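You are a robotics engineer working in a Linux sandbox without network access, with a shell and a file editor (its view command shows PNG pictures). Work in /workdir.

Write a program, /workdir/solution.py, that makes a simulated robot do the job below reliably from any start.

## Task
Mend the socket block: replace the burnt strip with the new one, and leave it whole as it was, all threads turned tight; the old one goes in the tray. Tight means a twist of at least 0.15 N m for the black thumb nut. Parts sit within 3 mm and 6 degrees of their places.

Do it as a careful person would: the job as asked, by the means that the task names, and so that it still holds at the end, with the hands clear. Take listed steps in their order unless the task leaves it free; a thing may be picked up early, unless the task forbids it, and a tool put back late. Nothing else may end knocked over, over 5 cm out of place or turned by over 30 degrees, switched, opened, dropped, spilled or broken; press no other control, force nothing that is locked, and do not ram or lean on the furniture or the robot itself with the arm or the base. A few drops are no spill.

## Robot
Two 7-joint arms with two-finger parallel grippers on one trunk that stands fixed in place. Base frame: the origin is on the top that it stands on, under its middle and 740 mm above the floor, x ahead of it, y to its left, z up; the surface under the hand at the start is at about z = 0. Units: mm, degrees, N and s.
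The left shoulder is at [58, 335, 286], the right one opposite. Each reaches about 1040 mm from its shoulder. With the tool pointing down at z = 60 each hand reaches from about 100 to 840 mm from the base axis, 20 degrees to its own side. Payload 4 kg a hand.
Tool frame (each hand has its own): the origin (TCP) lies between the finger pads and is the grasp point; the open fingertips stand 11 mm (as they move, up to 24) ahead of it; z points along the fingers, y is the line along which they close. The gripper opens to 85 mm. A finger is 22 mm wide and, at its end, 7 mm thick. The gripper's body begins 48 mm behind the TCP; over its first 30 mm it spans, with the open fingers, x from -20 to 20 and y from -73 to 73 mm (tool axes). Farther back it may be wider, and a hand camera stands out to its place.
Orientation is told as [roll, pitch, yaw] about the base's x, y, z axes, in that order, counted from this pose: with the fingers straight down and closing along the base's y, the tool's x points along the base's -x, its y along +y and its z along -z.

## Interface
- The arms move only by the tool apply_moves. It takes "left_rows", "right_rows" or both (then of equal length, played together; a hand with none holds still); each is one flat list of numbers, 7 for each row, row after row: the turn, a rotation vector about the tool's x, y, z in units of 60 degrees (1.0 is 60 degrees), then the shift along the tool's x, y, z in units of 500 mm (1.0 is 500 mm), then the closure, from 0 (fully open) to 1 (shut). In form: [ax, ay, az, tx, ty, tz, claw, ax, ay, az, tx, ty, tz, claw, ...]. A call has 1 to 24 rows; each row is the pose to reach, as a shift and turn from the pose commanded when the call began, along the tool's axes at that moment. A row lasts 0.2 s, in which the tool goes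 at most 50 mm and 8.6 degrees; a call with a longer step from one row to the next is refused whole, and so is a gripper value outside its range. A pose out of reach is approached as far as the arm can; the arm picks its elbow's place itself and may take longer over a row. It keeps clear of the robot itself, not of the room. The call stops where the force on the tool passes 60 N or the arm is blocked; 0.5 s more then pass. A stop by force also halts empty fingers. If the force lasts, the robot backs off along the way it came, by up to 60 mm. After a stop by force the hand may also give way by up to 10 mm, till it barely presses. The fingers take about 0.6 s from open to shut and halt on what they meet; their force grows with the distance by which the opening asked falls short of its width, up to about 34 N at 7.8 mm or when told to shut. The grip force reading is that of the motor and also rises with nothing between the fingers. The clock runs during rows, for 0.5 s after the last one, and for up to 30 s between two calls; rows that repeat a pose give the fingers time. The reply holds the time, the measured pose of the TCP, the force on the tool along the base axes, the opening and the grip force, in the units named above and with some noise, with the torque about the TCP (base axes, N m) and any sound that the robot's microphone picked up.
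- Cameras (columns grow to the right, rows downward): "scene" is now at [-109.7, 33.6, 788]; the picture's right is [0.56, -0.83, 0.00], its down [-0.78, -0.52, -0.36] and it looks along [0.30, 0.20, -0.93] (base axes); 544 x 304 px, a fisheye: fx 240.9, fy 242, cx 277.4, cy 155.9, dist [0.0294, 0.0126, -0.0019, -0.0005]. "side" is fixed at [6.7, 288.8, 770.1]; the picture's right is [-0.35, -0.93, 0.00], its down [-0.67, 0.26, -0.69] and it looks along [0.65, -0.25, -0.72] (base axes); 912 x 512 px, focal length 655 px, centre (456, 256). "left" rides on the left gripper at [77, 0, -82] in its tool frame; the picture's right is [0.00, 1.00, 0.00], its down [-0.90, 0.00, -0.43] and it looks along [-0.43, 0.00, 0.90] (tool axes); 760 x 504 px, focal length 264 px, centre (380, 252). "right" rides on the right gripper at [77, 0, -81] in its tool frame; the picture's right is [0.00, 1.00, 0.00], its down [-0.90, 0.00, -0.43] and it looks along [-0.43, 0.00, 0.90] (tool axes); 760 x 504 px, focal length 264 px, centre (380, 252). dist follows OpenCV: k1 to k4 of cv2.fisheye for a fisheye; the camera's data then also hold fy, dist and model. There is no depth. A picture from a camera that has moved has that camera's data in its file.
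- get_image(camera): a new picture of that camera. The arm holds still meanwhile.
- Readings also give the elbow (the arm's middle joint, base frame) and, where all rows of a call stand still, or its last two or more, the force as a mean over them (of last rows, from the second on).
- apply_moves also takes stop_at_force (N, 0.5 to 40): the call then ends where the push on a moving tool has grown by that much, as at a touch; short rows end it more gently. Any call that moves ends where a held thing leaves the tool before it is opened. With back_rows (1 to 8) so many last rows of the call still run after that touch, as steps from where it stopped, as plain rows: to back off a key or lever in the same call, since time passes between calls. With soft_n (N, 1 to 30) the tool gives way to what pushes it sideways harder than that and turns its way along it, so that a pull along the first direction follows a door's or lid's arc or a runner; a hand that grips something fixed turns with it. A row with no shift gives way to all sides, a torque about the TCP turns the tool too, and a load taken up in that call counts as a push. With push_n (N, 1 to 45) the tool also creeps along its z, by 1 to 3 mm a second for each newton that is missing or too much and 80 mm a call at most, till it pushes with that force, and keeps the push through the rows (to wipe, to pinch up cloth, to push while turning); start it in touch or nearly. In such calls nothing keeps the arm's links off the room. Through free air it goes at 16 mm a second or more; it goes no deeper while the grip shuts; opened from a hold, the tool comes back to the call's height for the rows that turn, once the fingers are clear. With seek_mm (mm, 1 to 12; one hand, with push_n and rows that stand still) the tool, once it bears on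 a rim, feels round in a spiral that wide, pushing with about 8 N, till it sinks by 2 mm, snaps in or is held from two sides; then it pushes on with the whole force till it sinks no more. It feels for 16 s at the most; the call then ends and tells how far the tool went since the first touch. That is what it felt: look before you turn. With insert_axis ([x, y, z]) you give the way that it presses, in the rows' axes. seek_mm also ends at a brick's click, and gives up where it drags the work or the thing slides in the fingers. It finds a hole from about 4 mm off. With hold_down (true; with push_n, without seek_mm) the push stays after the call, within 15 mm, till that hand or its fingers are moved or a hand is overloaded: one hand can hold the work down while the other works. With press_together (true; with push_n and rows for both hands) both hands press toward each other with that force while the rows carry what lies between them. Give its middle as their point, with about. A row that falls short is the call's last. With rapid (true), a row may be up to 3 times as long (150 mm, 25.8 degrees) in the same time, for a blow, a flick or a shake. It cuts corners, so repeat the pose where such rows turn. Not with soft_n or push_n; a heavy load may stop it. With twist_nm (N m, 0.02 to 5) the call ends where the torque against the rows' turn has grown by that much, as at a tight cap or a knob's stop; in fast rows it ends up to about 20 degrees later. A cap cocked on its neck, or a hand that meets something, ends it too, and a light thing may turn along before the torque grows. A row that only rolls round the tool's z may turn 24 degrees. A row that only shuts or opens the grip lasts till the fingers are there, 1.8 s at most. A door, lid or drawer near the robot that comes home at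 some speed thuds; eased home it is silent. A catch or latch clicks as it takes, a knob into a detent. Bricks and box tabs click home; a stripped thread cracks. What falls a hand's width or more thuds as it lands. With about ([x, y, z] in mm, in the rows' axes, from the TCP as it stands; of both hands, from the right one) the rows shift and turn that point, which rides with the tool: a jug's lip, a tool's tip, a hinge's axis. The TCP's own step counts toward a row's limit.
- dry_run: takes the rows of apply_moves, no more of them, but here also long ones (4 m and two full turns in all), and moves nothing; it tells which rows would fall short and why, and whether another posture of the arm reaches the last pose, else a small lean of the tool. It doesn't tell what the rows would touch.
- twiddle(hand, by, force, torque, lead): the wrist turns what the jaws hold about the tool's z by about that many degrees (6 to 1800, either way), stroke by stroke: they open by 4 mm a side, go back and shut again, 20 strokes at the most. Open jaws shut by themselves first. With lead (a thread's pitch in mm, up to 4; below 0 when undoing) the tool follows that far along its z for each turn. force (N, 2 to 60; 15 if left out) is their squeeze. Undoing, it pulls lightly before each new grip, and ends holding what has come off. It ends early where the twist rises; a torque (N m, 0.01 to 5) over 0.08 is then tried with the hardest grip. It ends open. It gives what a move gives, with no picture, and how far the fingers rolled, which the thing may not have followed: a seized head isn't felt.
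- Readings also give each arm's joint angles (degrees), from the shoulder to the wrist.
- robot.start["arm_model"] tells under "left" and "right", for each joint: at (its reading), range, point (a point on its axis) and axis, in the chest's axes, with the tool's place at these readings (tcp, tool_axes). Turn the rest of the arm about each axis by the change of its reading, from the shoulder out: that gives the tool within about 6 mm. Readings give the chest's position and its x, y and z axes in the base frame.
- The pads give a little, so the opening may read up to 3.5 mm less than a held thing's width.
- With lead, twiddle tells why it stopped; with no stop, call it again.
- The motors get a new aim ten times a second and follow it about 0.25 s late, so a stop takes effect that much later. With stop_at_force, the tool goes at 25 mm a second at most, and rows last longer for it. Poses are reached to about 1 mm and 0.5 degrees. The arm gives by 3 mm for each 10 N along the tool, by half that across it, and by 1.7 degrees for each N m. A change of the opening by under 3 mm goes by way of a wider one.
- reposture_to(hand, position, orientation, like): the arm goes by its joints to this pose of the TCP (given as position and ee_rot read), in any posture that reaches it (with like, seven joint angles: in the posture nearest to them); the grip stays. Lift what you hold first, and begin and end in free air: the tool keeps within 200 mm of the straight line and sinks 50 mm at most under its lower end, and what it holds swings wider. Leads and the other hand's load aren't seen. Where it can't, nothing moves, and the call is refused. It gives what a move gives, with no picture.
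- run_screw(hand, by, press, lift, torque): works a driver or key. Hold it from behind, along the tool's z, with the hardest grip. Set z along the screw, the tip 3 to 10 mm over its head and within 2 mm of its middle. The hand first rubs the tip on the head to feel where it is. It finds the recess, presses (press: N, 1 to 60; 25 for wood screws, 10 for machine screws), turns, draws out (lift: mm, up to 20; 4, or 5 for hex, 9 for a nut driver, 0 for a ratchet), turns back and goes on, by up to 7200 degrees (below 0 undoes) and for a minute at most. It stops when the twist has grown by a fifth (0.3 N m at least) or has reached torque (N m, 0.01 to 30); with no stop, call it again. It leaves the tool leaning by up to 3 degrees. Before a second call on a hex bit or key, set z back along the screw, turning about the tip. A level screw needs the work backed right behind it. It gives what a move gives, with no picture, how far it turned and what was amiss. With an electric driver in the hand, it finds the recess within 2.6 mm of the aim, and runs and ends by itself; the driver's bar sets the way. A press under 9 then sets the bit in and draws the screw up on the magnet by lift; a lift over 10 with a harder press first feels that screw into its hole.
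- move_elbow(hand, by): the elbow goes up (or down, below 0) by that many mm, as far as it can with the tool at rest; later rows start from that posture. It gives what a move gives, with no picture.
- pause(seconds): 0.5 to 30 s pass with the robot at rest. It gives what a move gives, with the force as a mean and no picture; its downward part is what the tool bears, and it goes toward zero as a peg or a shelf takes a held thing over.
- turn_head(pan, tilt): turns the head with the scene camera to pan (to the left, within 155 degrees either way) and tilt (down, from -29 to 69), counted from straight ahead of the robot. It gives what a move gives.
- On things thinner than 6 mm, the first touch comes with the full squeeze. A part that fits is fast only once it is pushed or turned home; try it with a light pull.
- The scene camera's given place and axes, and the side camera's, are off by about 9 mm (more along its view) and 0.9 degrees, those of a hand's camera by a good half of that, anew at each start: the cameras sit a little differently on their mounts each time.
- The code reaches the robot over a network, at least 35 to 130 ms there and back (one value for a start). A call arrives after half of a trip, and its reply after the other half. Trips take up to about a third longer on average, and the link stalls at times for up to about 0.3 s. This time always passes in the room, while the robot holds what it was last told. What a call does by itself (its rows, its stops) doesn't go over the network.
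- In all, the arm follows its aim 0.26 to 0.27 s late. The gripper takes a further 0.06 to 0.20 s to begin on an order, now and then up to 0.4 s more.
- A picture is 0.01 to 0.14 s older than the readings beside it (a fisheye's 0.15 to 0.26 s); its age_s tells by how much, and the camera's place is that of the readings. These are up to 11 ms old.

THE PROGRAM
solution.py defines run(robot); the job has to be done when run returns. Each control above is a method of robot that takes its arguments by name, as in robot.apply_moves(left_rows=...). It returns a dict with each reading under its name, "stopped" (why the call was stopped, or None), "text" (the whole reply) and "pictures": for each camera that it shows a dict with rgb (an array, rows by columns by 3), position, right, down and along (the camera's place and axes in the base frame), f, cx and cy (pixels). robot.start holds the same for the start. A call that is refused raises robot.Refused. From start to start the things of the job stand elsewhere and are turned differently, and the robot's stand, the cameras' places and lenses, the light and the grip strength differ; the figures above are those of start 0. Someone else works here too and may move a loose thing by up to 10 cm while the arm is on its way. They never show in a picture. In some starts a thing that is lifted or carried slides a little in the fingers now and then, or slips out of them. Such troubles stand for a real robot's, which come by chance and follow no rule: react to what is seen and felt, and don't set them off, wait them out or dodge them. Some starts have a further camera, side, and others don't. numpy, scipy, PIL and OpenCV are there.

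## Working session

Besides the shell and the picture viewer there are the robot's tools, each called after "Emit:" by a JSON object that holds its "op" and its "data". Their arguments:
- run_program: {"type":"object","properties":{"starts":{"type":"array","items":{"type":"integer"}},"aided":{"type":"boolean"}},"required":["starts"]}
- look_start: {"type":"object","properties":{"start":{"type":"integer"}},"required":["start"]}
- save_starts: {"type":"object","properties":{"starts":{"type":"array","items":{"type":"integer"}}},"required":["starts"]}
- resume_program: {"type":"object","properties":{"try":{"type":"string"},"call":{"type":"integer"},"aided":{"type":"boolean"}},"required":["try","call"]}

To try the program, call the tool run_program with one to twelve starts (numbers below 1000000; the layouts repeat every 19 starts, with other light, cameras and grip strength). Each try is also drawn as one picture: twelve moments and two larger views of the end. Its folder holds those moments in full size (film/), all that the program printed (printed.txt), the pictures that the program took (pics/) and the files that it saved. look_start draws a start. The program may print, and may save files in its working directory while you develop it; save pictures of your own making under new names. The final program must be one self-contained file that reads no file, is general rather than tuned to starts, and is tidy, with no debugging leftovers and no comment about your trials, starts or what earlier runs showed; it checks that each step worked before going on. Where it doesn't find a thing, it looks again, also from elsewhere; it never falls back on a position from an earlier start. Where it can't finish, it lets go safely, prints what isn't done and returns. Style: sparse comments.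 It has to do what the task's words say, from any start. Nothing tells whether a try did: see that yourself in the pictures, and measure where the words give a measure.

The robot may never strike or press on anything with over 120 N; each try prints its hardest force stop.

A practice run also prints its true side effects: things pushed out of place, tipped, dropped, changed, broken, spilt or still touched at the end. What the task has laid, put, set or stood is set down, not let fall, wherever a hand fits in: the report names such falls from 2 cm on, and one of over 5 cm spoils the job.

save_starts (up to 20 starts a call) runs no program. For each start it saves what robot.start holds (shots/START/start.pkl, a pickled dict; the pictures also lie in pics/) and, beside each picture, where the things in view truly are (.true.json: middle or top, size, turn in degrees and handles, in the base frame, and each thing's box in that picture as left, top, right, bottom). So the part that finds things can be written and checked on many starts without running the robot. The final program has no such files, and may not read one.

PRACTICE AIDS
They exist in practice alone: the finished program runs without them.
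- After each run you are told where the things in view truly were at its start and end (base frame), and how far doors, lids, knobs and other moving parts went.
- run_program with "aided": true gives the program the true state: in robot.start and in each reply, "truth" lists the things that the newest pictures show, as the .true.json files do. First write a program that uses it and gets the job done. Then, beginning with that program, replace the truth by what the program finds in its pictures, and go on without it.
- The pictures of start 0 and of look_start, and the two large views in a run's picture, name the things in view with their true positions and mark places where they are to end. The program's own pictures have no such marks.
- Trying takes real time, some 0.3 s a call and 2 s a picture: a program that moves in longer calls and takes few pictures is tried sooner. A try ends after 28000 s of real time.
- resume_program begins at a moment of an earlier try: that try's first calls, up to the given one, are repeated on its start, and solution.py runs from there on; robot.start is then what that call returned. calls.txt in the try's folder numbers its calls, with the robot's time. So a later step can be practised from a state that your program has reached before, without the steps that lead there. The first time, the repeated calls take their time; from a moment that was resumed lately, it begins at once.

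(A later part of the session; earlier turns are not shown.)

View /workdir/runs/013_start19/film.png

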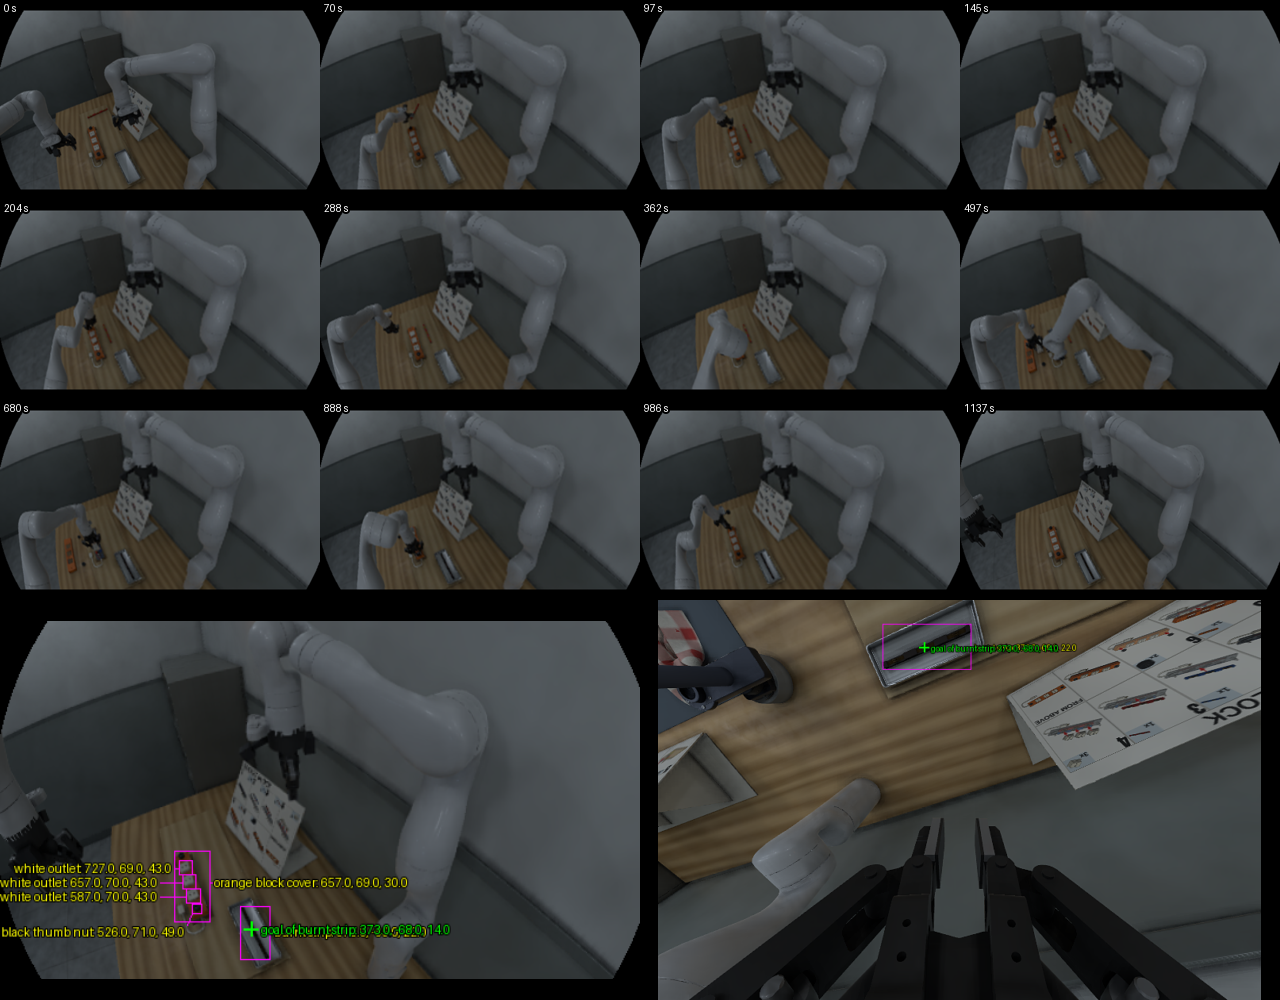

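```bash
cd /workdir && ls -la . src dev runs | head -100 && wc -l src/*.py && cat src/a_core.py
```

```text
.:
total 88
drwxr-xr-x  8 agent agent  4096 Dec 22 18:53 .
drwxr-xr-x 22 root  root   4096 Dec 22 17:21 ..
drwxr-xr-x  2 agent agent  4096 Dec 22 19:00 dev
drwxr-xr-x  2 agent agent  4096 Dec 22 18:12 pics
drwxr-xr-x 15 agent agent  4096 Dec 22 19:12 runs
drwxr-xr-x 21 agent agent  4096 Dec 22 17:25 shots
-rw-r--r--  1 agent agent 52372 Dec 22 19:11 solution.py
drwxr-xr-x  2 agent agent  4096 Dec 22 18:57 src
drwxr-xr-x  3 agent agent  4096 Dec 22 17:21 start0
-rw-r--r--  1 agent agent   522 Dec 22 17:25 tools_layout.py

dev:
total 100
drwxr-xr-x 2 agent agent 4096 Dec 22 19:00 .
drwxr-xr-x 8 agent agent 4096 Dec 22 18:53 ..
-rw-r--r-- 1 agent agent  293 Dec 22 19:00 allfake.sh
-rw-r--r-- 1 agent agent  925 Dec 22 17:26 e1.py
-rw-r--r-- 1 agent agent 2695 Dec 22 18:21 e10.py
-rw-r--r-- 1 agent agent 4074 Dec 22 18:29 e11.py
-rw-r--r-- 1 agent agent  770 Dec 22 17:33 e2.py
-rw-r--r-- 1 agent agent  374 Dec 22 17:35 e3.py
-rw-r--r-- 1 agent agent  968 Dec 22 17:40 e4.py
-rw-r--r-- 1 agent agent  962 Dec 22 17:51 e5.py
-rw-r--r-- 1 agent agent 1589 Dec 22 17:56 e6.py
-rw-r--r-- 1 agent agent  948 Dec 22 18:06 e7.py
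-rw-r--r-- 1 agent agent 1633 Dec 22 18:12 e8.py
-rw-r--r-- 1 agent agent 1845 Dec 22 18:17 e9.py
-rw-r--r-- 1 agent agent 4001 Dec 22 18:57 fake.py
-rw-r--r-- 1 agent agent  810 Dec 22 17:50 k1.py
-rw-r--r-- 1 agent agent 1176 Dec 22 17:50 k2.py
-rw-r--r-- 1 agent agent 1909 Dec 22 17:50 kin.py
-rw-r--r-- 1 agent agent 3308 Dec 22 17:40 lib0.py
-rw-r--r-- 1 agent agent 4959 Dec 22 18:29 lib1.py
-rw-r--r-- 1 agent agent 1561 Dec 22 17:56 model.py
-rw-r--r-- 1 agent agent  995 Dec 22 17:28 mont.py
-rw-r--r-- 1 agent agent  198 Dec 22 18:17 pr.sh
-rw-r--r-- 1 agent agent  775 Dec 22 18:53 t_core.py

runs:
total 60
drwxr-xr-x 15 agent agent 4096 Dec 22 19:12 .
drwxr-xr-x  8 agent agent 4096 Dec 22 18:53 ..
drwxr-xr-x  4 agent agent 4096 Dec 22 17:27 002_start0
drwxr-xr-x  4 agent agent 4096 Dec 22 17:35 003_start3
drwxr-xr-x  4 agent agent 4096 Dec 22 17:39 004_start3
drwxr-xr-x  4 agent agent 4096 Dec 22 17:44 005_start3
drwxr-xr-x  4 agent agent 4096 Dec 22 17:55 006_start0
drwxr-xr-x  4 agent agent 4096 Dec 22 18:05 007_start0
drwxr-xr-x  4 agent agent 4096 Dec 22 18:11 008_start0
drwxr-xr-x  4 agent agent 4096 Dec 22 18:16 009_start0
drwxr-xr-x  4 agent agent 4096 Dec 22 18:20 010_start0
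drwxr-xr-x  4 agent agent 4096 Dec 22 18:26 011_start0
drwxr-xr-x  4 agent agent 4096 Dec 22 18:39 012_start0
drwxr-xr-x  4 agent agent 4096 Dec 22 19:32 013_start19
drwxr-xr-x  4 agent agent 4096 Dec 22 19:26 013_start30

src:
total 68
drwxr-xr-x 2 agent agent  4096 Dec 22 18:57 .
drwxr-xr-x 8 agent agent  4096 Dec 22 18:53 ..
-rw-r--r-- 1 agent agent 12342 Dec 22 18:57 a_core.py
-rw-r--r-- 1 agent agent  1916 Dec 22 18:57 b_parts.py
-rw-r--r-- 1 agent agent  2268 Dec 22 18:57 c_truth.py
-rw-r--r-- 1 agent agent 35846 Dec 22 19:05 d_job.py
  323 src/a_core.py
   42 src/b_parts.py
   40 src/c_truth.py
  711 src/d_job.py
 1116 total
"""Mends the socket block: swaps its burnt strip for the new one and closes it up again.

Lengths are in mm, angles in degrees. A part's frame has its origin under its middle and x along it.
"""
from itertools import product

import cv2
import numpy as np
from scipy.spatial import ConvexHull
from scipy.spatial.transform import Rotation

AHEAD, ACROSS, UP = np.eye(3)
LEVEL = np.diag([-1., 1., -1.])


class Setback(Exception):
    """A step did not work, but may be tried again."""


class Stuck(Exception):
    """The job cannot go on."""


# ---------------------------------------------------------------- geometry

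def spin(vector):
    return Rotation.from_rotvec(vector, degrees=True).as_matrix()


def rotvec(R):
    return Rotation.from_matrix(R).as_rotvec(degrees=True)


def norm(vector):
    return np.linalg.norm(vector, axis=-1)


def wrap(angle, period=360):
    return (angle + period / 2) % period - period / 2


def bearing(vector):
    return np.degrees(np.arctan2(vector[1], vector[0]))


def angle_about(axis, a, b):
    return np.degrees(np.arctan2(np.cross(a, b) @ axis, a @ b - (a @ axis) * (b @ axis)))


class Pose:
    def __init__(self, p, R=np.eye(3)):
        self.p, self.R = np.array(p, float), R

    def __matmul__(self, other):
        return Pose(self.at(other.p), self.R @ other.R)

    def at(self, points):
        return np.asarray(points, float) @ self.R.T + self.p

    def local(self, points):
        return (np.asarray(points, float) - self.p) @ self.R

    def inverse(self):
        return Pose(-self.p @ self.R, self.R.T)

    def moved(self, shift):
        return Pose(self.p + shift, self.R)

    def turned(self, angle, about=None):
        about, R = self.p if about is None else about, spin(UP * angle)
        return Pose(about + R @ (self.p - about), R @ self.R)

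    @property
    def heading(self):
        return bearing(self.R[:, 1]) - 90


def flat(point, heading=0.):
    return Pose(point, spin(UP * heading))


def tool(heading, lean=0., roll=0.):
    """Fingers down and leaning out toward the heading; without roll the camera is on top."""
    return spin(UP * heading) @ spin(-ACROSS * lean) @ np.diag([1., -1., -1.]) @ spin(UP * roll)


def between(a, b, step=40., angle=8.):
    turn = rotvec(b.R @ a.R.T)
    n = max(1, int(np.ceil(max(norm(b.p - a.p) / step, norm(turn) / angle))))
    return [Pose(a.p + (b.p - a.p) * k / n, spin(turn * k / n) @ a.R) for k in range(1, n + 1)]


def box(length, width, top, bottom=0.):
    return np.array(list(product((-length / 2, length / 2), (-width / 2, width / 2), (bottom, top))))


class Solid:
    """A convex obstacle. Moving things are lists of balls: x, y, z, radius."""

    def __init__(self, corners, margin=1.5):
        self.planes, self.margin = ConvexHull(corners).equations, margin

    def gap(self, balls):
        outside = (balls[:, :3] @ self.planes[:, :3].T + self.planes[:, 3]).max(1)
        return (outside - balls[:, 3]).min() - self.margin


def placed(pose, balls):
    return np.c_[pose.at(balls[:, :3]), balls[:, 3]]


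def apart(a, b):
    return (norm(a[:, None, :3] - b[None, :, :3]) - a[:, None, 3] - b[None, :, 3]).min()


# ---------------------------------------------------------------- the arms

def tip_ahead(width):
    return np.interp(width, (30, 46, 58, 85), (24, 22, 19.6, 11))


def hand_balls(width):
    tip, half = tip_ahead(width), width / 2
    balls = [(0, 0, -100, 40), (0, 0, -140, 46), (77, 0, -95, 28)]
    for side in (-1, 1):
        balls += [(x, side * (half + 3.5), tip - back, 4) for x in (-7, 0, 7) for back in (4, 12, 20, 28, 36)]
        balls += [(x, side * (half + 10), tip - 50, 11) for x in (-5, 5)]
        balls += [(0, side * (half / 2 + 27), -45, 17), (0, side * (46 + half / 4), -65, 20),
                  (0, side * 35, -90, 26), (55, side * 25, -150, 26)]
    return np.array(balls, float)


def pinch(point, heading, lean, clear, width, roll=0.):
    """The tool pose whose fingertips close over the point and keep that far above it."""
    R = tool(heading, lean, roll)
    rise = clear + 11 * np.sin(np.radians(lean)) + 4 * np.cos(np.radians(lean))
    return Pose(point + UP * rise - R[:, 2] * (tip_ahead(width) - 4), R)


class Chain:
    """The kinematics of one arm."""

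    def __init__(self, start, side):
        model = start['arm_model'][side]
        chest = Pose(start['chest position'], np.array(start['chest axes']).T)
        self.at, self.range = np.array(model['at']), np.array(model['range'])
        self.points = chest.at(model['point'])
        self.axes = np.array(model['axis']) @ chest.R.T
        self.axes /= norm(self.axes)[:, None]
        self.tcp = chest @ Pose(model['tcp'], Rotation.from_matrix(np.array(model['tool_axes']).T).as_matrix())
        self.shoulder = self.points[1]
        self.upper, self.fore, self.hand = norm(np.diff([*self.points[[1, 3, 5]], self.tcp.p], axis=0))

    def forward(self, q):
        turns = spin(self.axes * (q - self.at)[:, None])
        R, shift = np.eye(3), np.zeros(3)
        joints, axes = np.empty((7, 3)), np.empty((7, 3))
        for i in range(7):
            joints[i], axes[i] = R @ self.points[i] + shift, R @ self.axes[i]
            R = R @ turns[i]
            shift = joints[i] - R @ self.points[i]
        return Pose(shift, R) @ self.tcp, joints, axes

    def allowed(self, q):
        return q[3] > 10 and np.all(q > self.range[:, 0] + 4) and np.all(q < self.range[:, 1] - 4)

    def wrist(self, pose):
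        return pose.p - pose.R[:, 2] * self.hand - self.shoulder

    def reaches(self, pose):
        return 262 < norm(self.wrist(pose)) < self.upper + self.fore - 4

    def azimuth(self, point):
        return bearing(point - self.shoulder)

    def solve(self, pose, swivel=0.):
        """Joint angles for the pose with the third joint at the swivel, or None."""
        if not self.reaches(pose):
            return None
        wrist, a, b = self.wrist(pose), self.upper, self.fore
        d = norm(wrist)
        q = np.zeros(7)
        q[:4] = (bearing(wrist) * self.axes[0, 2],
                 np.degrees(np.arccos(wrist[2] / d) - np.arccos((a * a + d * d - b * b) / (2 * a * d))),
                 swivel, np.degrees(np.arccos((d * d - a * a - b * b) / (2 * a * b))))
        for _ in range(12):
            straight, joints, axes = self.forward(q)
            miss = wrist + self.shoulder - joints[5]
            if norm(miss) < .5:
                break
            slope = np.cross(axes[:2], joints[5] - joints[:2]).T
            slope = np.c_[slope, np.cross(axes[3], joints[5] - joints[3])]
            q[[0, 1, 3]] += np.degrees(np.linalg.lstsq(slope, miss, rcond=None)[0]).clip(-20, 20)
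        else:
            return None
        found = []
        hinge = np.cross(straight.R[:, 2], pose.R[:, 2]) + 1e-9 * axes[5]
        for sign in (1, -1):
            bent = q.copy()
            bent[4] = angle_about(axes[4], axes[5], sign * hinge)
            bent[5] = sign * angle_about(hinge / norm(hinge), straight.R[:, 2], pose.R[:, 2])
            unrolled, _, last = self.forward(bent)
            bent[6] = angle_about(last[6], unrolled.R[:, 0], pose.R[:, 0])
            if self.allowed(bent):
                found.append(bent)
        return min(found, key=lambda q: abs(q[4]), default=None)

    def trace(self, q, way):
        """The postures that the arm takes along these rows, or None where it can't follow them."""
        postures = []
        for pose in way:
            before = q
            for _ in range(15):
                now, joints, axes = self.forward(q)
                miss = np.r_[(pose.p - now.p) / 1000, np.radians(rotvec(pose.R @ now.R.T))]
                if np.abs(miss).max() < 2e-4:
                    break
                J = np.vstack([np.cross(axes, now.p - joints).T / 1000, axes.T])
                step = np.degrees(J.T @ np.linalg.solve(J @ J.T + 1e-6 * np.eye(6), miss))
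                q = q + step * min(1, 10 / np.abs(step).max())
            else:
                return None
            if not self.allowed(q) or np.abs(q - before).max() > 35:
                return None
            postures.append(q)
        return postures

    def balls(self, q, width):
        pose, joints, _ = self.forward(q)
        links = [np.linspace((*joints[0], 50), (*joints[1], 56), 3),
                 np.linspace((*joints[1], 56), (*joints[3], 60), 10),
                 np.linspace((*joints[3], 60), (*joints[5], 54), 8),
                 np.linspace((*joints[5], 58), (*pose.at([0, 0, -175]), 46), 4)]
        return np.vstack([*links, placed(pose, hand_balls(width))])


class Arm(Chain):
    def __init__(self, rig, side):
        super().__init__(rig.robot.start, side)
        self.rig, self.side = rig, side
        self.read(rig.robot.start)
        self.aim = self.pose
        self.opening = 0. if self.squeeze > 10 else min(self.width, 85.)

    def read(self, reply):
        def value(name):
            return reply[f'{self.side}_{name}']
        R = Rotation.from_euler('xyz', value('ee_rot'), degrees=True).as_matrix() @ LEVEL
        self.pose, self.q = Pose(value('position'), R), np.array(value('joint angles'))
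        self.width, self.squeeze = value('gripper_width'), value('finger_force')
        self.force = np.array(reply.get(f'{self.side}_mean force', value('wrist_force')))
        self.torque = np.array(value('wrist_torque'))

    def play(self, way, **options):
        """Runs the poses as rows. True if the touch or twist that was asked for ended them."""
        for first in range(0, len(way), 24):
            rows = []
            for pose in way[first:first + 24]:
                step = self.aim.inverse() @ pose
                rows += [*rotvec(step.R) / 60, *step.p / 500, 1 - self.opening / 85]
            stopped = self.rig.call('apply_moves', **{f'{self.side}_rows': [float(v) for v in rows]}, **options)
            self.aim = self.pose if stopped else pose
            if stopped and (not options or any(word in stopped for word in ('limit', 'blocked', 'left the tool'))):
                raise Setback(stopped.split(';')[0])
            if stopped:
                return True
            if norm(self.pose.p - pose.p) > 15 or norm(rotvec(self.pose.R.T @ pose.R)) > 5:
                self.aim = self.pose
                raise Setback(f'the {self.side} arm fell short')
        return False

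    def go(self, pose, step=40., rest=0, **options):
        return self.play(between(self.aim, pose, step) + [pose] * rest, **options)

    def shift(self, by, step=40., rest=0, **options):
        return self.go(self.aim.moved(by), step, rest, **options)

    def corrected(self, pose):
        """The aim that brings the tool to this pose if the arm keeps its present offset."""
        return Pose(pose.p + (self.aim.p - self.pose.p).clip(-4, 4), self.aim.R @ self.pose.R.T @ pose.R)

    def settle(self, pose, within=.6, step=20.):
        self.go(pose, step)
        for _ in range(4):
            if norm(self.pose.p - pose.p) < within:
                break
            self.go(self.corrected(pose))

    def grip(self, opening):
        self.opening = opening
        self.play([self.aim])

    def swing(self, q):
        pose = self.forward(q)[0]
        orientation = Rotation.from_matrix(pose.R @ LEVEL).as_euler('xyz', degrees=True)
        stopped = self.rig.call('reposture_to', hand=self.side, position=pose.p.tolist(),
                                orientation=orientation.tolist(), like=q.tolist())
        self.aim = pose
        if stopped or norm(self.pose.p - pose.p) > 15:
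            self.aim = self.pose
            raise Setback(stopped or f'the {self.side} arm fell short')


class Rig:
    def __init__(self, robot):
        self.robot, self.heard = robot, ''
        self.last = robot.start  # DEV
        self.arms = [Arm(self, side) for side in ('left', 'right')]

    def call(self, name, **arguments):
        try:
            reply = getattr(self.robot, name)(**arguments)
        except self.robot.Refused as refusal:
            raise Setback(f'{name} was refused: {refusal}')
        for arm in self.arms:
            arm.read(reply)
        self.heard += str(reply.get('heard', ''))
        self.last = reply  # DEV
        return reply['stopped']

    def other(self, arm):
        return self.arms[arm is self.arms[0]]
```

```bash
cd /workdir && cat src/b_parts.py src/c_truth.py
```

```text
# ---------------------------------------------------------------- the things

class Kind:
    """A sort of part: its size, and where and how wide the fingers take it."""

    def __init__(self, name, size, held, opening, clear, grips=(0,), period=180):
        self.name, self.size, self.period = name, size, period
        self.held, self.opening, self.clear, self.grips = held, opening, clear, grips
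        length, width, height = size
        along, across = (np.linspace(4 - d / 2, d / 2 - 4, int(d // 14) + 2) for d in (length, width))
        self.balls = np.array([(x, y, z, 4) for x in along for y in across for z in (4, height - 4)])


NUT = Kind('thumb nut', (26, 26, 15), held=25, opening=40, clear=2, period=15)
COVER = Kind('cover', (300, 58, 24), held=58, opening=78, clear=9)
OUTLET = Kind('outlet', (50, 46, 18), held=38, opening=56, clear=8.5)
NEW = Kind('new strip', (200, 12, 15), held=12, opening=30, clear=7.5, grips=(-35, 35))
BURNT = Kind('burnt strip', (200, 12, 15), held=12, opening=22, clear=7.5, grips=(-35, 35))

# Places in the block's frame, whose origin is on the table.
OUTLETS, STUDS, CHANNEL = (70, 0, -70), (131, -131), 14
BOARD_TOP, BASE_TOP, OUTLET_FOOT, COVER_TOP, OUTLET_TOP, STUD_TOP = 10, 18, 34, 42, 52, 54
BOARD = np.array([(-410, -200), (410, 80)])
TRAY, TRAY_FLOOR = (240, 85, 22), 4
LEAFLET = np.array([(x, y, z) for x in (-210, 210) for y, z in ((96, 0), (-96, 0), (-39, 265))], float)
PITCH, THREAD = 1., 6.
TIGHT = .25


class Part:
    def __init__(self, kind, home, pose):
        self.kind, self.home, self.pose, self.spot = kind, flat(home), pose, None

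    def solid(self, pose=None):
        return Solid((pose or self.pose).at(box(*self.kind.size)))


def board_inset(block, points):
    """How far inside the repair board's edge the points lie."""
    local = block.local(points)[..., :2]
    return np.minimum(local - BOARD[0], BOARD[1] - local).min(-1)

import pickle, time
np.set_printoptions(precision=1, suppress=True, linewidth=220)
LOG = []
NAMES = {'thumb nut': 'thumb nut', 'cover': 'block cover', 'outlet': 'white outlet', 'new strip': 'new strip', 'burnt strip': 'burnt strip'}
def tpose(t, hint=None):
    h = t['size'][2]
    yaw = t['yaw'] if hint is None else hint + wrap(t['yaw'] - hint, 180)
    return flat([t['centre'][0], t['centre'][1], (t['foot_top_z'][0] + t['foot_top_z'][1]) / 2 - h / 2], yaw)
class Eyes:
    def __init__(self, rig): self.rig = rig; self.seen = {}
    def shoot(self, arm, tag=''):
        r = self.rig.robot.get_image(camera=arm.side)
        things = [t for t in r['truth'] if 'centre' in t]
        LOG.append(dict(tag=tag, cam=arm.side, truth=things, arms={a.side: (a.pose.p, a.pose.R, a.q, a.width) for a in self.rig.arms}))
        pickle.dump(LOG, open('log.pkl', 'wb'))
        return things
    def named(self, shots, name): return [t for s in shots for t in s if name in t['name']]
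    def rough_block(self):
        t = [t for t in self.rig.robot.start['truth'] if 'block cover' in t['name'] and 'centre' in t][0]
        p = tpose(t, bearing(t['centre'])); p.p[2] = 0; return p
    def calibrate(self, shots, block):
        p = tpose(self.named(shots, 'block cover')[0], block.heading); p.p[2] = 0; return p
    def base(self, shot, block):
        o = self.named([shot], 'blue')
        if not o: return block
        p = tpose(o[0], block.heading); p = p.moved(p.R[:, 1] * 14); p.p[2] = 0; return p
    def leaflet(self, shots, block):
        t = self.named(shots, 'block leaflet')[0]; p = tpose(t, block.heading); p.p[2] = 0; return p
    def tray(self, shots, block):
        t = self.named(shots, 'tray')[0]; p = tpose(t, block.heading); p.p[2] = 10; return p
    def find(self, kind, shots, near, radius, block, others=()):
        c = [tpose(t, near.heading) for t in self.named(shots, NAMES[kind.name])]
        c = [p for p in c if norm((p.p - near.p)[:2]) < radius and all(norm(p.p - o.p) > 12 for o in others)]
        return min(c, key=lambda p: norm(p.p - near.p), default=None)
    def bare(self, shots, block):
        def free(points):
            l = block.local(points)
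            return (l[..., 1] < 330) & (l[..., 1] > -240)
        return free
```

```bash
cd /workdir && sed -n 1,420p src/d_job.py
```

```text
# ---------------------------------------------------------------- the job

class Job:
    def __init__(self, robot):
        self.rig = Rig(robot)
        self.eyes = Eyes(self.rig)
        self.solids = {'table': Solid(box(6000, 6000, 0, -100), 0)}
        self.parts, self.load, self.holding = [], None, None
        self.worker, self.helper = self.rig.arms

    # ---- moving about

    def obstacles(self, without=()):
        return ([solid for name, solid in self.solids.items() if name not in without]
                + [part.solid() for part in self.parts if part not in without and part is not self.load])

    def gap(self, arm, q, solids, load=None):
        balls = arm.balls(q, arm.opening if load is None else arm.width)
        if load is not None:
            balls = np.vstack([balls, placed(arm.forward(q)[0], load)])
        other = self.rig.other(arm)
        gaps = [solid.gap(balls) for solid in solids] + [apart(balls, other.balls(other.q, other.width)) - 8]
        return -1e3 if arm is self.helper and self.wall.gap(balls) < 0 else min(gaps)

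    def passes(self, arm, postures, solids, load=None, margin=6., ends=()):
        """Whether the arm keeps the margin all along, or as much of it as it has at the given ends."""
        if not postures:
            return False
        margin = min([margin] + [self.gap(arm, postures[end], solids) - 1.5 for end in ends])
        return all(self.gap(arm, q, solids, load) >= margin for q in postures)

    def posture(self, arm, pose, solids=None, margin=0.):
        solids = self.obstacles() if solids is None else solids
        for swivel in (0, -20, 20, -40, 40):
            q = arm.solve(pose, swivel)
            if q is not None and self.gap(arm, q, solids) >= margin:
                return q
        return None

    def travel(self, arm, pose, goal=None):
        """Takes the empty hand to a pose in free air: in straight lines if it can, else by its joints."""
        solids = self.obstacles()
        goal = self.posture(arm, pose, solids) if goal is None else goal
        if goal is None:
            raise Setback(f'the {arm.side} arm has no room for a pose')

        def raised(start, height):
            return start.moved(UP * max(0, height - start.p[2]))
        for stops in ([pose], [raised(arm.aim, 120), raised(pose, 120), pose]):
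            way = [step for a, b in zip([arm.aim] + stops, stops) for step in between(a, b, 15, 6)]
            postures = arm.trace(arm.q, [arm.aim] + way)
            if postures and np.abs(postures[-1] - goal).max() < 40 and self.passes(arm, postures, solids, ends=(0, -1)):
                for stop in stops:
                    if norm(stop.p - arm.aim.p) > 1 or stop is pose:
                        arm.go(stop)
                return
        for vias, back, out in product(([], [self.resting(arm, goal)]), (0, 60, 130), (0, 60, 130)):
            leave, arrive = self.drawn_back(arm, arm.aim, out), self.drawn_back(arm, pose, back)
            first = arm.trace(arm.q, [arm.aim] + between(arm.aim, leave, 15))
            last = arm.trace(goal, [pose] + between(pose, arrive, 15))
            if not all(self.passes(arm, leg, solids, ends=(0,)) for leg in (first, last)):
                continue
            stops = [first[-1], *vias, last[-1]]
            path = [q for a, b in zip(stops, stops[1:]) for q in np.linspace(a, b, 2 + int(np.abs(b - a).max() / 2))]
            if self.passes(arm, path, solids, margin=20):
                if out:
                    arm.go(leave)
                for q in stops[1:]:
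                    arm.swing(q)
                arm.go(pose, 25)
                return
        raise Setback(f'the {arm.side} arm has no clear way')

    @staticmethod
    def drawn_back(arm, pose, by):
        outward = arm.wrist(pose) * (1, 1, 0)
        return pose.moved(UP * by - outward / norm(outward) * np.clip(norm(outward) - 660, 0, by / 3))

    def resting(self, arm, q):
        """A folded posture, high up and turned a little inward of the block's line."""
        inward = -np.sign(self.block.local(arm.shoulder)[1] - self.block.local(self.rig.other(arm).shoulder)[1])
        return np.array([(self.block.heading + 12 * inward) * arm.axes[0, 2], 4, 0, 70, 0, 106, np.clip(q[6], -140, 140)])

    def rest(self, arm):
        q = self.resting(arm, arm.q)
        if np.abs(arm.q - q).max() > 3:
            self.travel(arm, arm.forward(q)[0], q)

    def back_off(self, arm, by=45.):
        for way in (UP * by, UP * by * .7 - arm.aim.R[:, 2] * by, -arm.aim.R[:, 2] * by):
            if arm.trace(arm.q, between(arm.aim, arm.aim.moved(way), 10)):
                break
        arm.shift(way, 20)

    # ---- looking

    def view(self, point, distance, heading=None, leans=(0, 17, 35, 50, 65), tag=''):
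        """Takes the worker's camera to where it sees the point clear of the fingers."""
        arm = self.worker
        if arm.opening < 85:
            arm.grip(85.)
        azimuth = arm.azimuth(point)
        headings = [azimuth, azimuth - 30, azimuth + 30] if heading is None else [heading, azimuth]
        for back, heading, lean in product((distance, distance + 70), headings, leans):
            R = tool(heading, lean)
            ray = R @ spin(-ACROSS * (17 if distance < 200 else 24)) @ UP
            pose = Pose(point - ray * back - R @ (77, 0, -82), R)
            q = self.posture(arm, pose, margin=15)
            if q is not None:
                self.travel(arm, pose, q)
                return self.eyes.shoot(arm, tag)
        raise Setback('there is no place to look from')

    def survey(self):
        self.block = self.eyes.rough_block()
        self.worker, self.helper = sorted(self.rig.arms, key=lambda arm: norm(arm.shoulder - self.block.p))
        outer = self.block.local(self.helper.shoulder)[1]
        # The room beyond the helper's shoulder is unknown, so that arm stays on this side of it.
        self.wall = Solid(self.block.at(box(6000, 200, 2000) + ACROSS * (outer + np.sign(outer) * 175)), 0)
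        self.wall.margin = min(0, self.wall.gap(self.helper.balls(self.helper.q, 85)) - 5)
        self.solids['unseen'] = Solid(self.block.at(box(900, 900, 80)))
        self.helper.shift(UP * max(0, 400 - self.helper.pose.p[2]))
        self.rest(self.helper)
        shots = []
        for place, heading, lean in (((-150, 40, 260), 0, 20), ((20, 30, 230), -10, 35), ((-10, 0, 120), 0, 20),
                                     ((0, 20, 110), -80, 0), ((-20, 0, 110), 0, 0), ((0, -20, 110), 80, 0)):
            self.travel(self.worker, self.block @ Pose(place, tool(heading, lean)))
            shots.append(self.eyes.shoot(self.worker, 'survey'))
        self.block = self.eyes.calibrate(shots, self.block)
        del self.solids['unseen']
        self.furnish()
        self.solids['leaflet'] = Solid(self.eyes.leaflet(shots, self.block).at(LEAFLET), 8)
        self.note_tray(self.eyes.tray(shots, self.block))
        self.bare = self.eyes.bare(shots, self.block)

        def part(kind, u, v, z):
            return Part(kind, (u, v, z), self.block @ flat((u, v, z)))
        self.nuts = [part(NUT, u, 0, COVER_TOP) for u in STUDS]
        self.outlets = [part(OUTLET, u, 0, OUTLET_FOOT) for u in OUTLETS]
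        self.cover = part(COVER, 0, 0, BASE_TOP)
        self.burnt, self.new = (part(kind, 0, CHANNEL, BASE_TOP) for kind in (BURNT, NEW))
        self.new.pose = self.eyes.find(NEW, shots, self.block, 700, self.block)
        self.parts = [*self.nuts, *self.outlets, self.cover, self.burnt, self.new]

    def furnish(self):
        def solid(corners, u=0., v=0.):
            return Solid(self.block.at(corners + (u, v, 0)))
        self.solids.update(board=Solid(self.block.at(box(*(BOARD[1] - BOARD[0]), BOARD_TOP) + (*BOARD.mean(0), 0)), 0),
                           cleats=solid(box(320, 76, 16)), base=solid(box(300, 56, 37)),
                           cord=solid(box(150, 90, 28), -135, 35))
        self.solids.update({f'stud {u}': solid(box(18, 18, STUD_TOP), u) for u in STUDS})

    def note_tray(self, pose):
        self.tray, self.solids['tray'] = pose, Solid(pose.at(box(*TRAY)))

    def locate(self, part):
        kind = part.kind
        others = [other.pose for other in self.parts if other.kind is kind and other is not part]
        for _ in range(3):
            long = kind.size[0] > 100
            heading = self.block.heading + wrap(part.pose.heading - self.block.heading, 180)
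            shot = self.view(part.pose.at(UP * kind.size[2]), 240 if long else 165,
                             heading if long and abs(wrap(heading - self.block.heading)) < 40 else self.block.heading,
                             (17, 35, 50, 65, 0) if long else (0, 17, 35, 50, 65), tag='locate ' + kind.name)
            found = self.eyes.find(kind, [shot], part.pose, 200, self.block, others)
            if found is None:
                raise Setback(f'the {kind.name} is not where it was')
            shifted, part.pose = norm(found.p - part.pose.p), found
            note('located', kind.name, found.p, round(found.heading, 1), 'shift %.1f' % shifted)
            if shifted < 25:
                return

    def at_home(self, part, within=3.):
        home = self.block @ part.home
        return norm(part.pose.p - home.p) < within and abs(wrap(part.pose.heading - home.heading, part.kind.period)) < 8

    def check_base(self):
        shot = self.view(self.block.at((0, 0, BASE_TOP)), 240, self.block.heading, (17, 35, 0), tag='base')
        self.block = self.eyes.base(shot, self.block)
        note('base', self.block.p, self.block.heading)
        self.furnish()

    # ---- places to put things down

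    def floor(self, points):
        """The height of the one bare, level surface under all these points, or None."""
        inset = board_inset(self.block, points)
        if not self.bare(points).all():
            return None
        return BOARD_TOP if inset.min() > 4 else 0. if inset.max() < -4 else None

    def choose_spot(self, part):
        kind = part.kind
        lean = self.plan_strokes(part)[0] if kind is NUT else 0
        taken = self.obstacles(('table', 'board', part))
        taken += [other.solid(other.spot) for other in self.parts if other.spot and other is not part]
        length, width = kind.size[0] + 24, max(kind.size[1] + 24, kind.opening + 30)
        room = np.array([(x, y, 8, 4) for x in np.linspace(-length / 2, length / 2, int(length // 10) + 1)
                         for y in np.linspace(-width / 2, width / 2, int(width // 10) + 1)])
        side = np.sign(self.block.local(self.worker.shoulder)[1])

        def cost(place):
            return norm(place - part.home.p[:2]) + 150 * (place[1] * side < 80)
        for u, v in sorted(product(range(-300, 301, 10), range(-300, 301, 10)), key=cost):
            spot = self.block @ flat((u, v, 0))
            z = self.floor(spot.at(room[:, :3]))
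            if z is None:
                continue
            spot = spot.moved(UP * z)
            reach = norm(self.worker.wrist(pinch(spot.p, self.usual_heading(kind, spot.p), lean, 20, kind.held)))
            if 290 < reach < 715 and all(solid.gap(placed(spot, room)) > 0 for solid in taken):
                part.spot = spot
                note('spot', kind.name, u, v, z)
                return
        raise Stuck(f'there is no room to put down the {kind.name}')

    # ---- taking and putting

    def tool_for(self, kind, held, target, heading):
        """The tool pose that brings the held part to the target, by the symmetry nearest to the heading."""
        pose = target @ held.inverse()
        now = bearing(pose.R[:, 1]) + 90
        return pose.turned(wrap(heading - now) - wrap(heading - now, kind.period), target.p)

    def usual_heading(self, kind, point):
        return self.worker.azimuth(point) if kind is NUT else self.block.heading

    def choose_grip(self, part, pose, target, leans=(0, 12), slack=0.):
        kind, arm = part.kind, self.worker
        seated = norm(pose.p - self.block.at(part.home.p)) < 8
        solids = [] if seated else self.obstacles((part,))
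        usual = self.usual_heading(kind, pose.p)
        headings = [usual + off for off in (0, -30, 30, -60, 60, 90)] if kind is NUT else \
            sorted((pose.heading, pose.heading + 180), key=lambda h: abs(wrap(h - usual)))
        for lean, heading in product(leans, headings):
            for point in sorted(pose.at(np.outer(kind.grips, AHEAD)), key=lambda p: norm(p - arm.shoulder)):
                grip = pinch(point, heading, lean, kind.clear, kind.held)
                there = self.tool_for(kind, grip.inverse() @ pose, target, self.usual_heading(kind, target.p))
                outward = arm.wrist(grip) / norm(arm.wrist(grip)) * slack
                if (abs(wrap(heading - arm.azimuth(point))) < 125
                        and all(solid.gap(placed(grip, hand_balls(kind.opening))) > 0 for solid in solids)
                        and all(arm.solve(end.moved(UP * up)) is not None
                                for end in (grip.moved(outward), there) for up in (0, 45))):
                    return grip, point
        return None

    def reach_for(self, arm, grip, opening, away=UP * 45, goal=None):
        arm.opening = opening
        self.travel(arm, grip.moved(away), goal)
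        arm.settle(grip.moved(away * .4), 1.)
        if arm.go(arm.corrected(grip), 5, stop_at_force=8):
            raise Setback('the fingers met something on their way down')
        if norm(arm.pose.p - grip.p) > 1:
            arm.go(arm.corrected(grip))

    def close_on(self, arm, part, point):
        arm.grip(0.)
        if abs(arm.width - part.kind.held) > 4:
            raise Setback(f'the fingers did not close on the {part.kind.name}')
        # The pads square the part up and centre it.
        across = arm.pose.R[:, 1]
        pose = part.pose.turned(wrap(bearing(across) - 90 - part.pose.heading, part.kind.period), point)
        pose = pose.moved(across * (across @ (arm.pose.p - pose.p)))
        self.carrier, self.load, self.held = arm, part, arm.pose.inverse() @ pose
        note('closed', part.kind.name, arm.pose.p, arm.width, 'held', self.held.p)

    def take(self, part, target, leans=(0, 12)):
        choice = self.choose_grip(part, part.pose, target, leans)
        if choice is None:
            raise Setback(f'the hand can not get at the {part.kind.name}')
        self.reach_for(self.worker, choice[0], part.kind.opening)
        self.close_on(self.worker, part, choice[1])

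    def lowest_way(self, arm, q, start, end, load, solids):
        """The corners of the lowest level way that clears everything, with the part in hand."""
        bottoms = [placed(pose, load)[:, 2].min() - 4 for pose in (start, end)]
        aside = self.block.R[:, 1] * (self.block.R[:, 1] @ (end.p - start.p))
        for height in np.arange(max(bottoms) + 8, 100, 4):
            a, b = (pose.moved(UP * (height - bottom)) for pose, bottom in zip((start, end), bottoms))
            for corners in ([a, b], [a, a.moved(aside), b], [a, b.moved(-aside), b]):
                level = [a] + [pose for leg in zip(corners, corners[1:]) for pose in between(*leg, 12, 4)]
                if any(solid.gap(placed(pose, load)) < 4 for pose in level for solid in solids):
                    continue
                rise = between(start, a, 15)
                postures = arm.trace(q, rise + level + between(b, end, 15))
                if (postures and np.abs(np.diff(postures, axis=0)).max() < 9
                        and self.passes(arm, postures[len(rise):len(rise) + len(level)], solids, load, 3)):
                    return corners
        return None

    def carry(self, arm, end):
        """Lifts the held part and carries it low, to above where the tool pose puts it."""
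        load = placed(self.held, self.load.kind.balls)
        way = self.lowest_way(arm, arm.q, arm.pose, end, load, self.obstacles())
        if way is None:
            raise Setback(f'there is no way to carry the {self.load.kind.name}')
        arm.go(arm.corrected(way[0]), 8, rest=2)
        self.eyes.shoot(arm, 'lifted ' + self.load.kind.name)
        note('lifted', arm.pose.p, arm.force, arm.width)
        if arm.force[2] < -3:
            raise Setback(f'the {self.load.kind.name} does not come free')
        for corner in way[1:]:
            arm.go(corner, 25)
        self.still_held(arm)

    def still_held(self, arm):
        if abs(arm.width - self.load.kind.held) > 4:
            raise Setback(f'the {self.load.kind.name} slipped out of the fingers')

    def let_go(self, arm, opening=None):
        part, self.load = self.load, None
        part.pose = arm.pose @ self.held
        arm.grip(opening or part.kind.opening)
        self.back_off(arm)

    def set_down(self, arm, end, opening=None):
        self.carry(arm, end)
        if arm.pose.p[2] > end.p[2] + 16:
            arm.go(end.moved(UP * 12), 10)
        self.eyes.shoot(arm, 'before setting ' + self.load.kind.name)
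        touched = arm.go(arm.corrected(end.moved(-UP * 8)), 3, stop_at_force=3)
        note('set down', touched, arm.pose.p - end.p, arm.force)
        if not touched:
            raise Setback(f'nothing bears the {self.load.kind.name}')
        self.let_go(arm, opening)

    def park(self, part):
        self.set_down(self.worker, self.tool_for(part.kind, self.held, part.spot, self.usual_heading(part.kind, part.spot.p)))

    def lower_into_place(self, end, above, force):
        """Lines the held part up over its place and feels it in; the tool is to come to the end pose."""
        arm = self.worker
        arm.settle(end.moved(UP * above), .5, 8)
        self.eyes.shoot(arm, 'before seating ' + self.load.kind.name)
        for offset in ((0, 0), (0, 1.3), (0, -1.3), (1.5, 0), (-1.5, 0)):
            aim = end.moved(self.block.R @ (*offset, 0))
            if any(offset):
                arm.settle(aim.moved(UP * above), .5, 4)
            arm.go(arm.corrected(aim.moved(-UP * 5)), 2, stop_at_force=force)
            self.still_held(arm)
            note('seat', offset, arm.pose.p - end.p, arm.force, self.rig.heard)
            if arm.pose.p[2] - end.p[2] < 1.5:
                return
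        raise Setback(f'the {self.load.kind.name} does not go into its place')

    def attempt(self, step, *arguments, tries=5):
        for _ in range(tries):
            try:
                return step(*arguments)
            except Setback as setback:
                print(f'{setback}; trying again')
                self.recover()
        raise Stuck('the step failed every time')

    def recover(self):
        for arm in self.rig.arms:
            note('recover', arm.pose.p, arm.width, arm.force)
        self.eyes.shoot(self.worker, 'recover')
        part = self.load
        for arm in self.rig.arms:
            if part is not None and arm is self.carrier:
                if abs(arm.width - part.kind.held) < 4:
                    arm.shift(-UP * 70, 3, stop_at_force=3)
                self.let_go(arm)
            elif arm.pose.p[2] < 110 and not (arm is self.helper and self.holding):
                arm.grip(max(arm.opening, arm.width + 10))
                self.back_off(arm)

    # ---- the new strip

    def far_grips(self, strip):
        """Leaning pinches of the strip, the plainest first; a skew one swings it round as the fingers shut."""
        solids = self.obstacles((self.new,))
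        options = []
        for arm, along, way, skew, lean in product(self.rig.arms, range(-84, 85, 12), (0, 180), range(-50, 51, 10),
                                                   (0, 20, 35, 45, 53, 60, 66)):
            point, heading = strip.at(AHEAD * along), strip.heading + way + skew
            astray = abs(wrap(heading - arm.azimuth(point)))
            if astray < 70 and abs(along) + 18 / np.cos(np.radians(skew)) + abs(skew) / 8 < 104:
                stretch = max(0, norm(arm.wrist(pinch(point, heading, lean, 3, NEW.held))) - 700)
                cost = abs(skew) + .7 * lean + .2 * abs(along) + .3 * astray + .7 * stretch + 35 * (arm is self.helper)
                options.append((cost, arm, point, heading, lean, skew))
        for _, arm, point, heading, lean, skew in sorted(options, key=lambda option: option[0]):
            opening = min(80, 34 + 40 * np.tan(np.radians(abs(skew))))
            for clear in (3, 7):
                grip = pinch(point, heading, lean, clear, NEW.held)
                if arm.reaches(grip) and all(solid.gap(placed(grip, hand_balls(width))) > 0
                                             for width in (opening, NEW.held) for solid in solids):
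                    swept = np.vstack([placed(strip.turned(angle, point), NEW.balls + (0, 0, 0, -2))
                                       for angle in np.linspace(0, skew, 6)[1:]])
                    if all(solid.gap(swept) > 0 for solid in solids[2:] if skew):
                        yield arm, grip, point, opening, strip.turned(skew, point)
                    break

    def stages(self):
        """Places on the board for the strip; those from which it can be fitted cost least."""
        solids, home = self.obstacles(('table', 'board', self.new)), self.block @ self.new.home
        away = norm(self.new.pose.p - self.worker.shoulder)
        stages = []
        for u, v, heading in product(range(-120, 321, 40), range(-170, 61, 20), range(-90, 90, 15)):
            pose = self.block @ flat((u, v, BOARD_TOP), heading)
            balls = placed(pose, NEW.balls)
            if board_inset(self.block, balls[:, :3]).min() < 10 or min(solid.gap(balls) for solid in solids) < 18:
                continue
            distance = norm(pose.p - self.worker.shoulder)
            if self.choose_grip(self.new, pose, home, (0,), 12):
                stages.append((.3 * abs(heading), pose))
            elif self.choose_grip(self.new, pose, home, slack=12):
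                stages.append((50 + .3 * abs(heading), pose))
            elif distance < away - 60:
                stages.append((distance, pose))
        return stages

    def plan_fetch(self):
        solids, stages = self.obstacles((self.new,)), self.stages()
        plans = []
        for count, (arm, grip, point, opening, strip) in enumerate(self.far_grips(self.new.pose)):
            if count > 80 or len(plans) > 5:
                break
            away = UP * 35 - grip.R[:, 2] * 20
```

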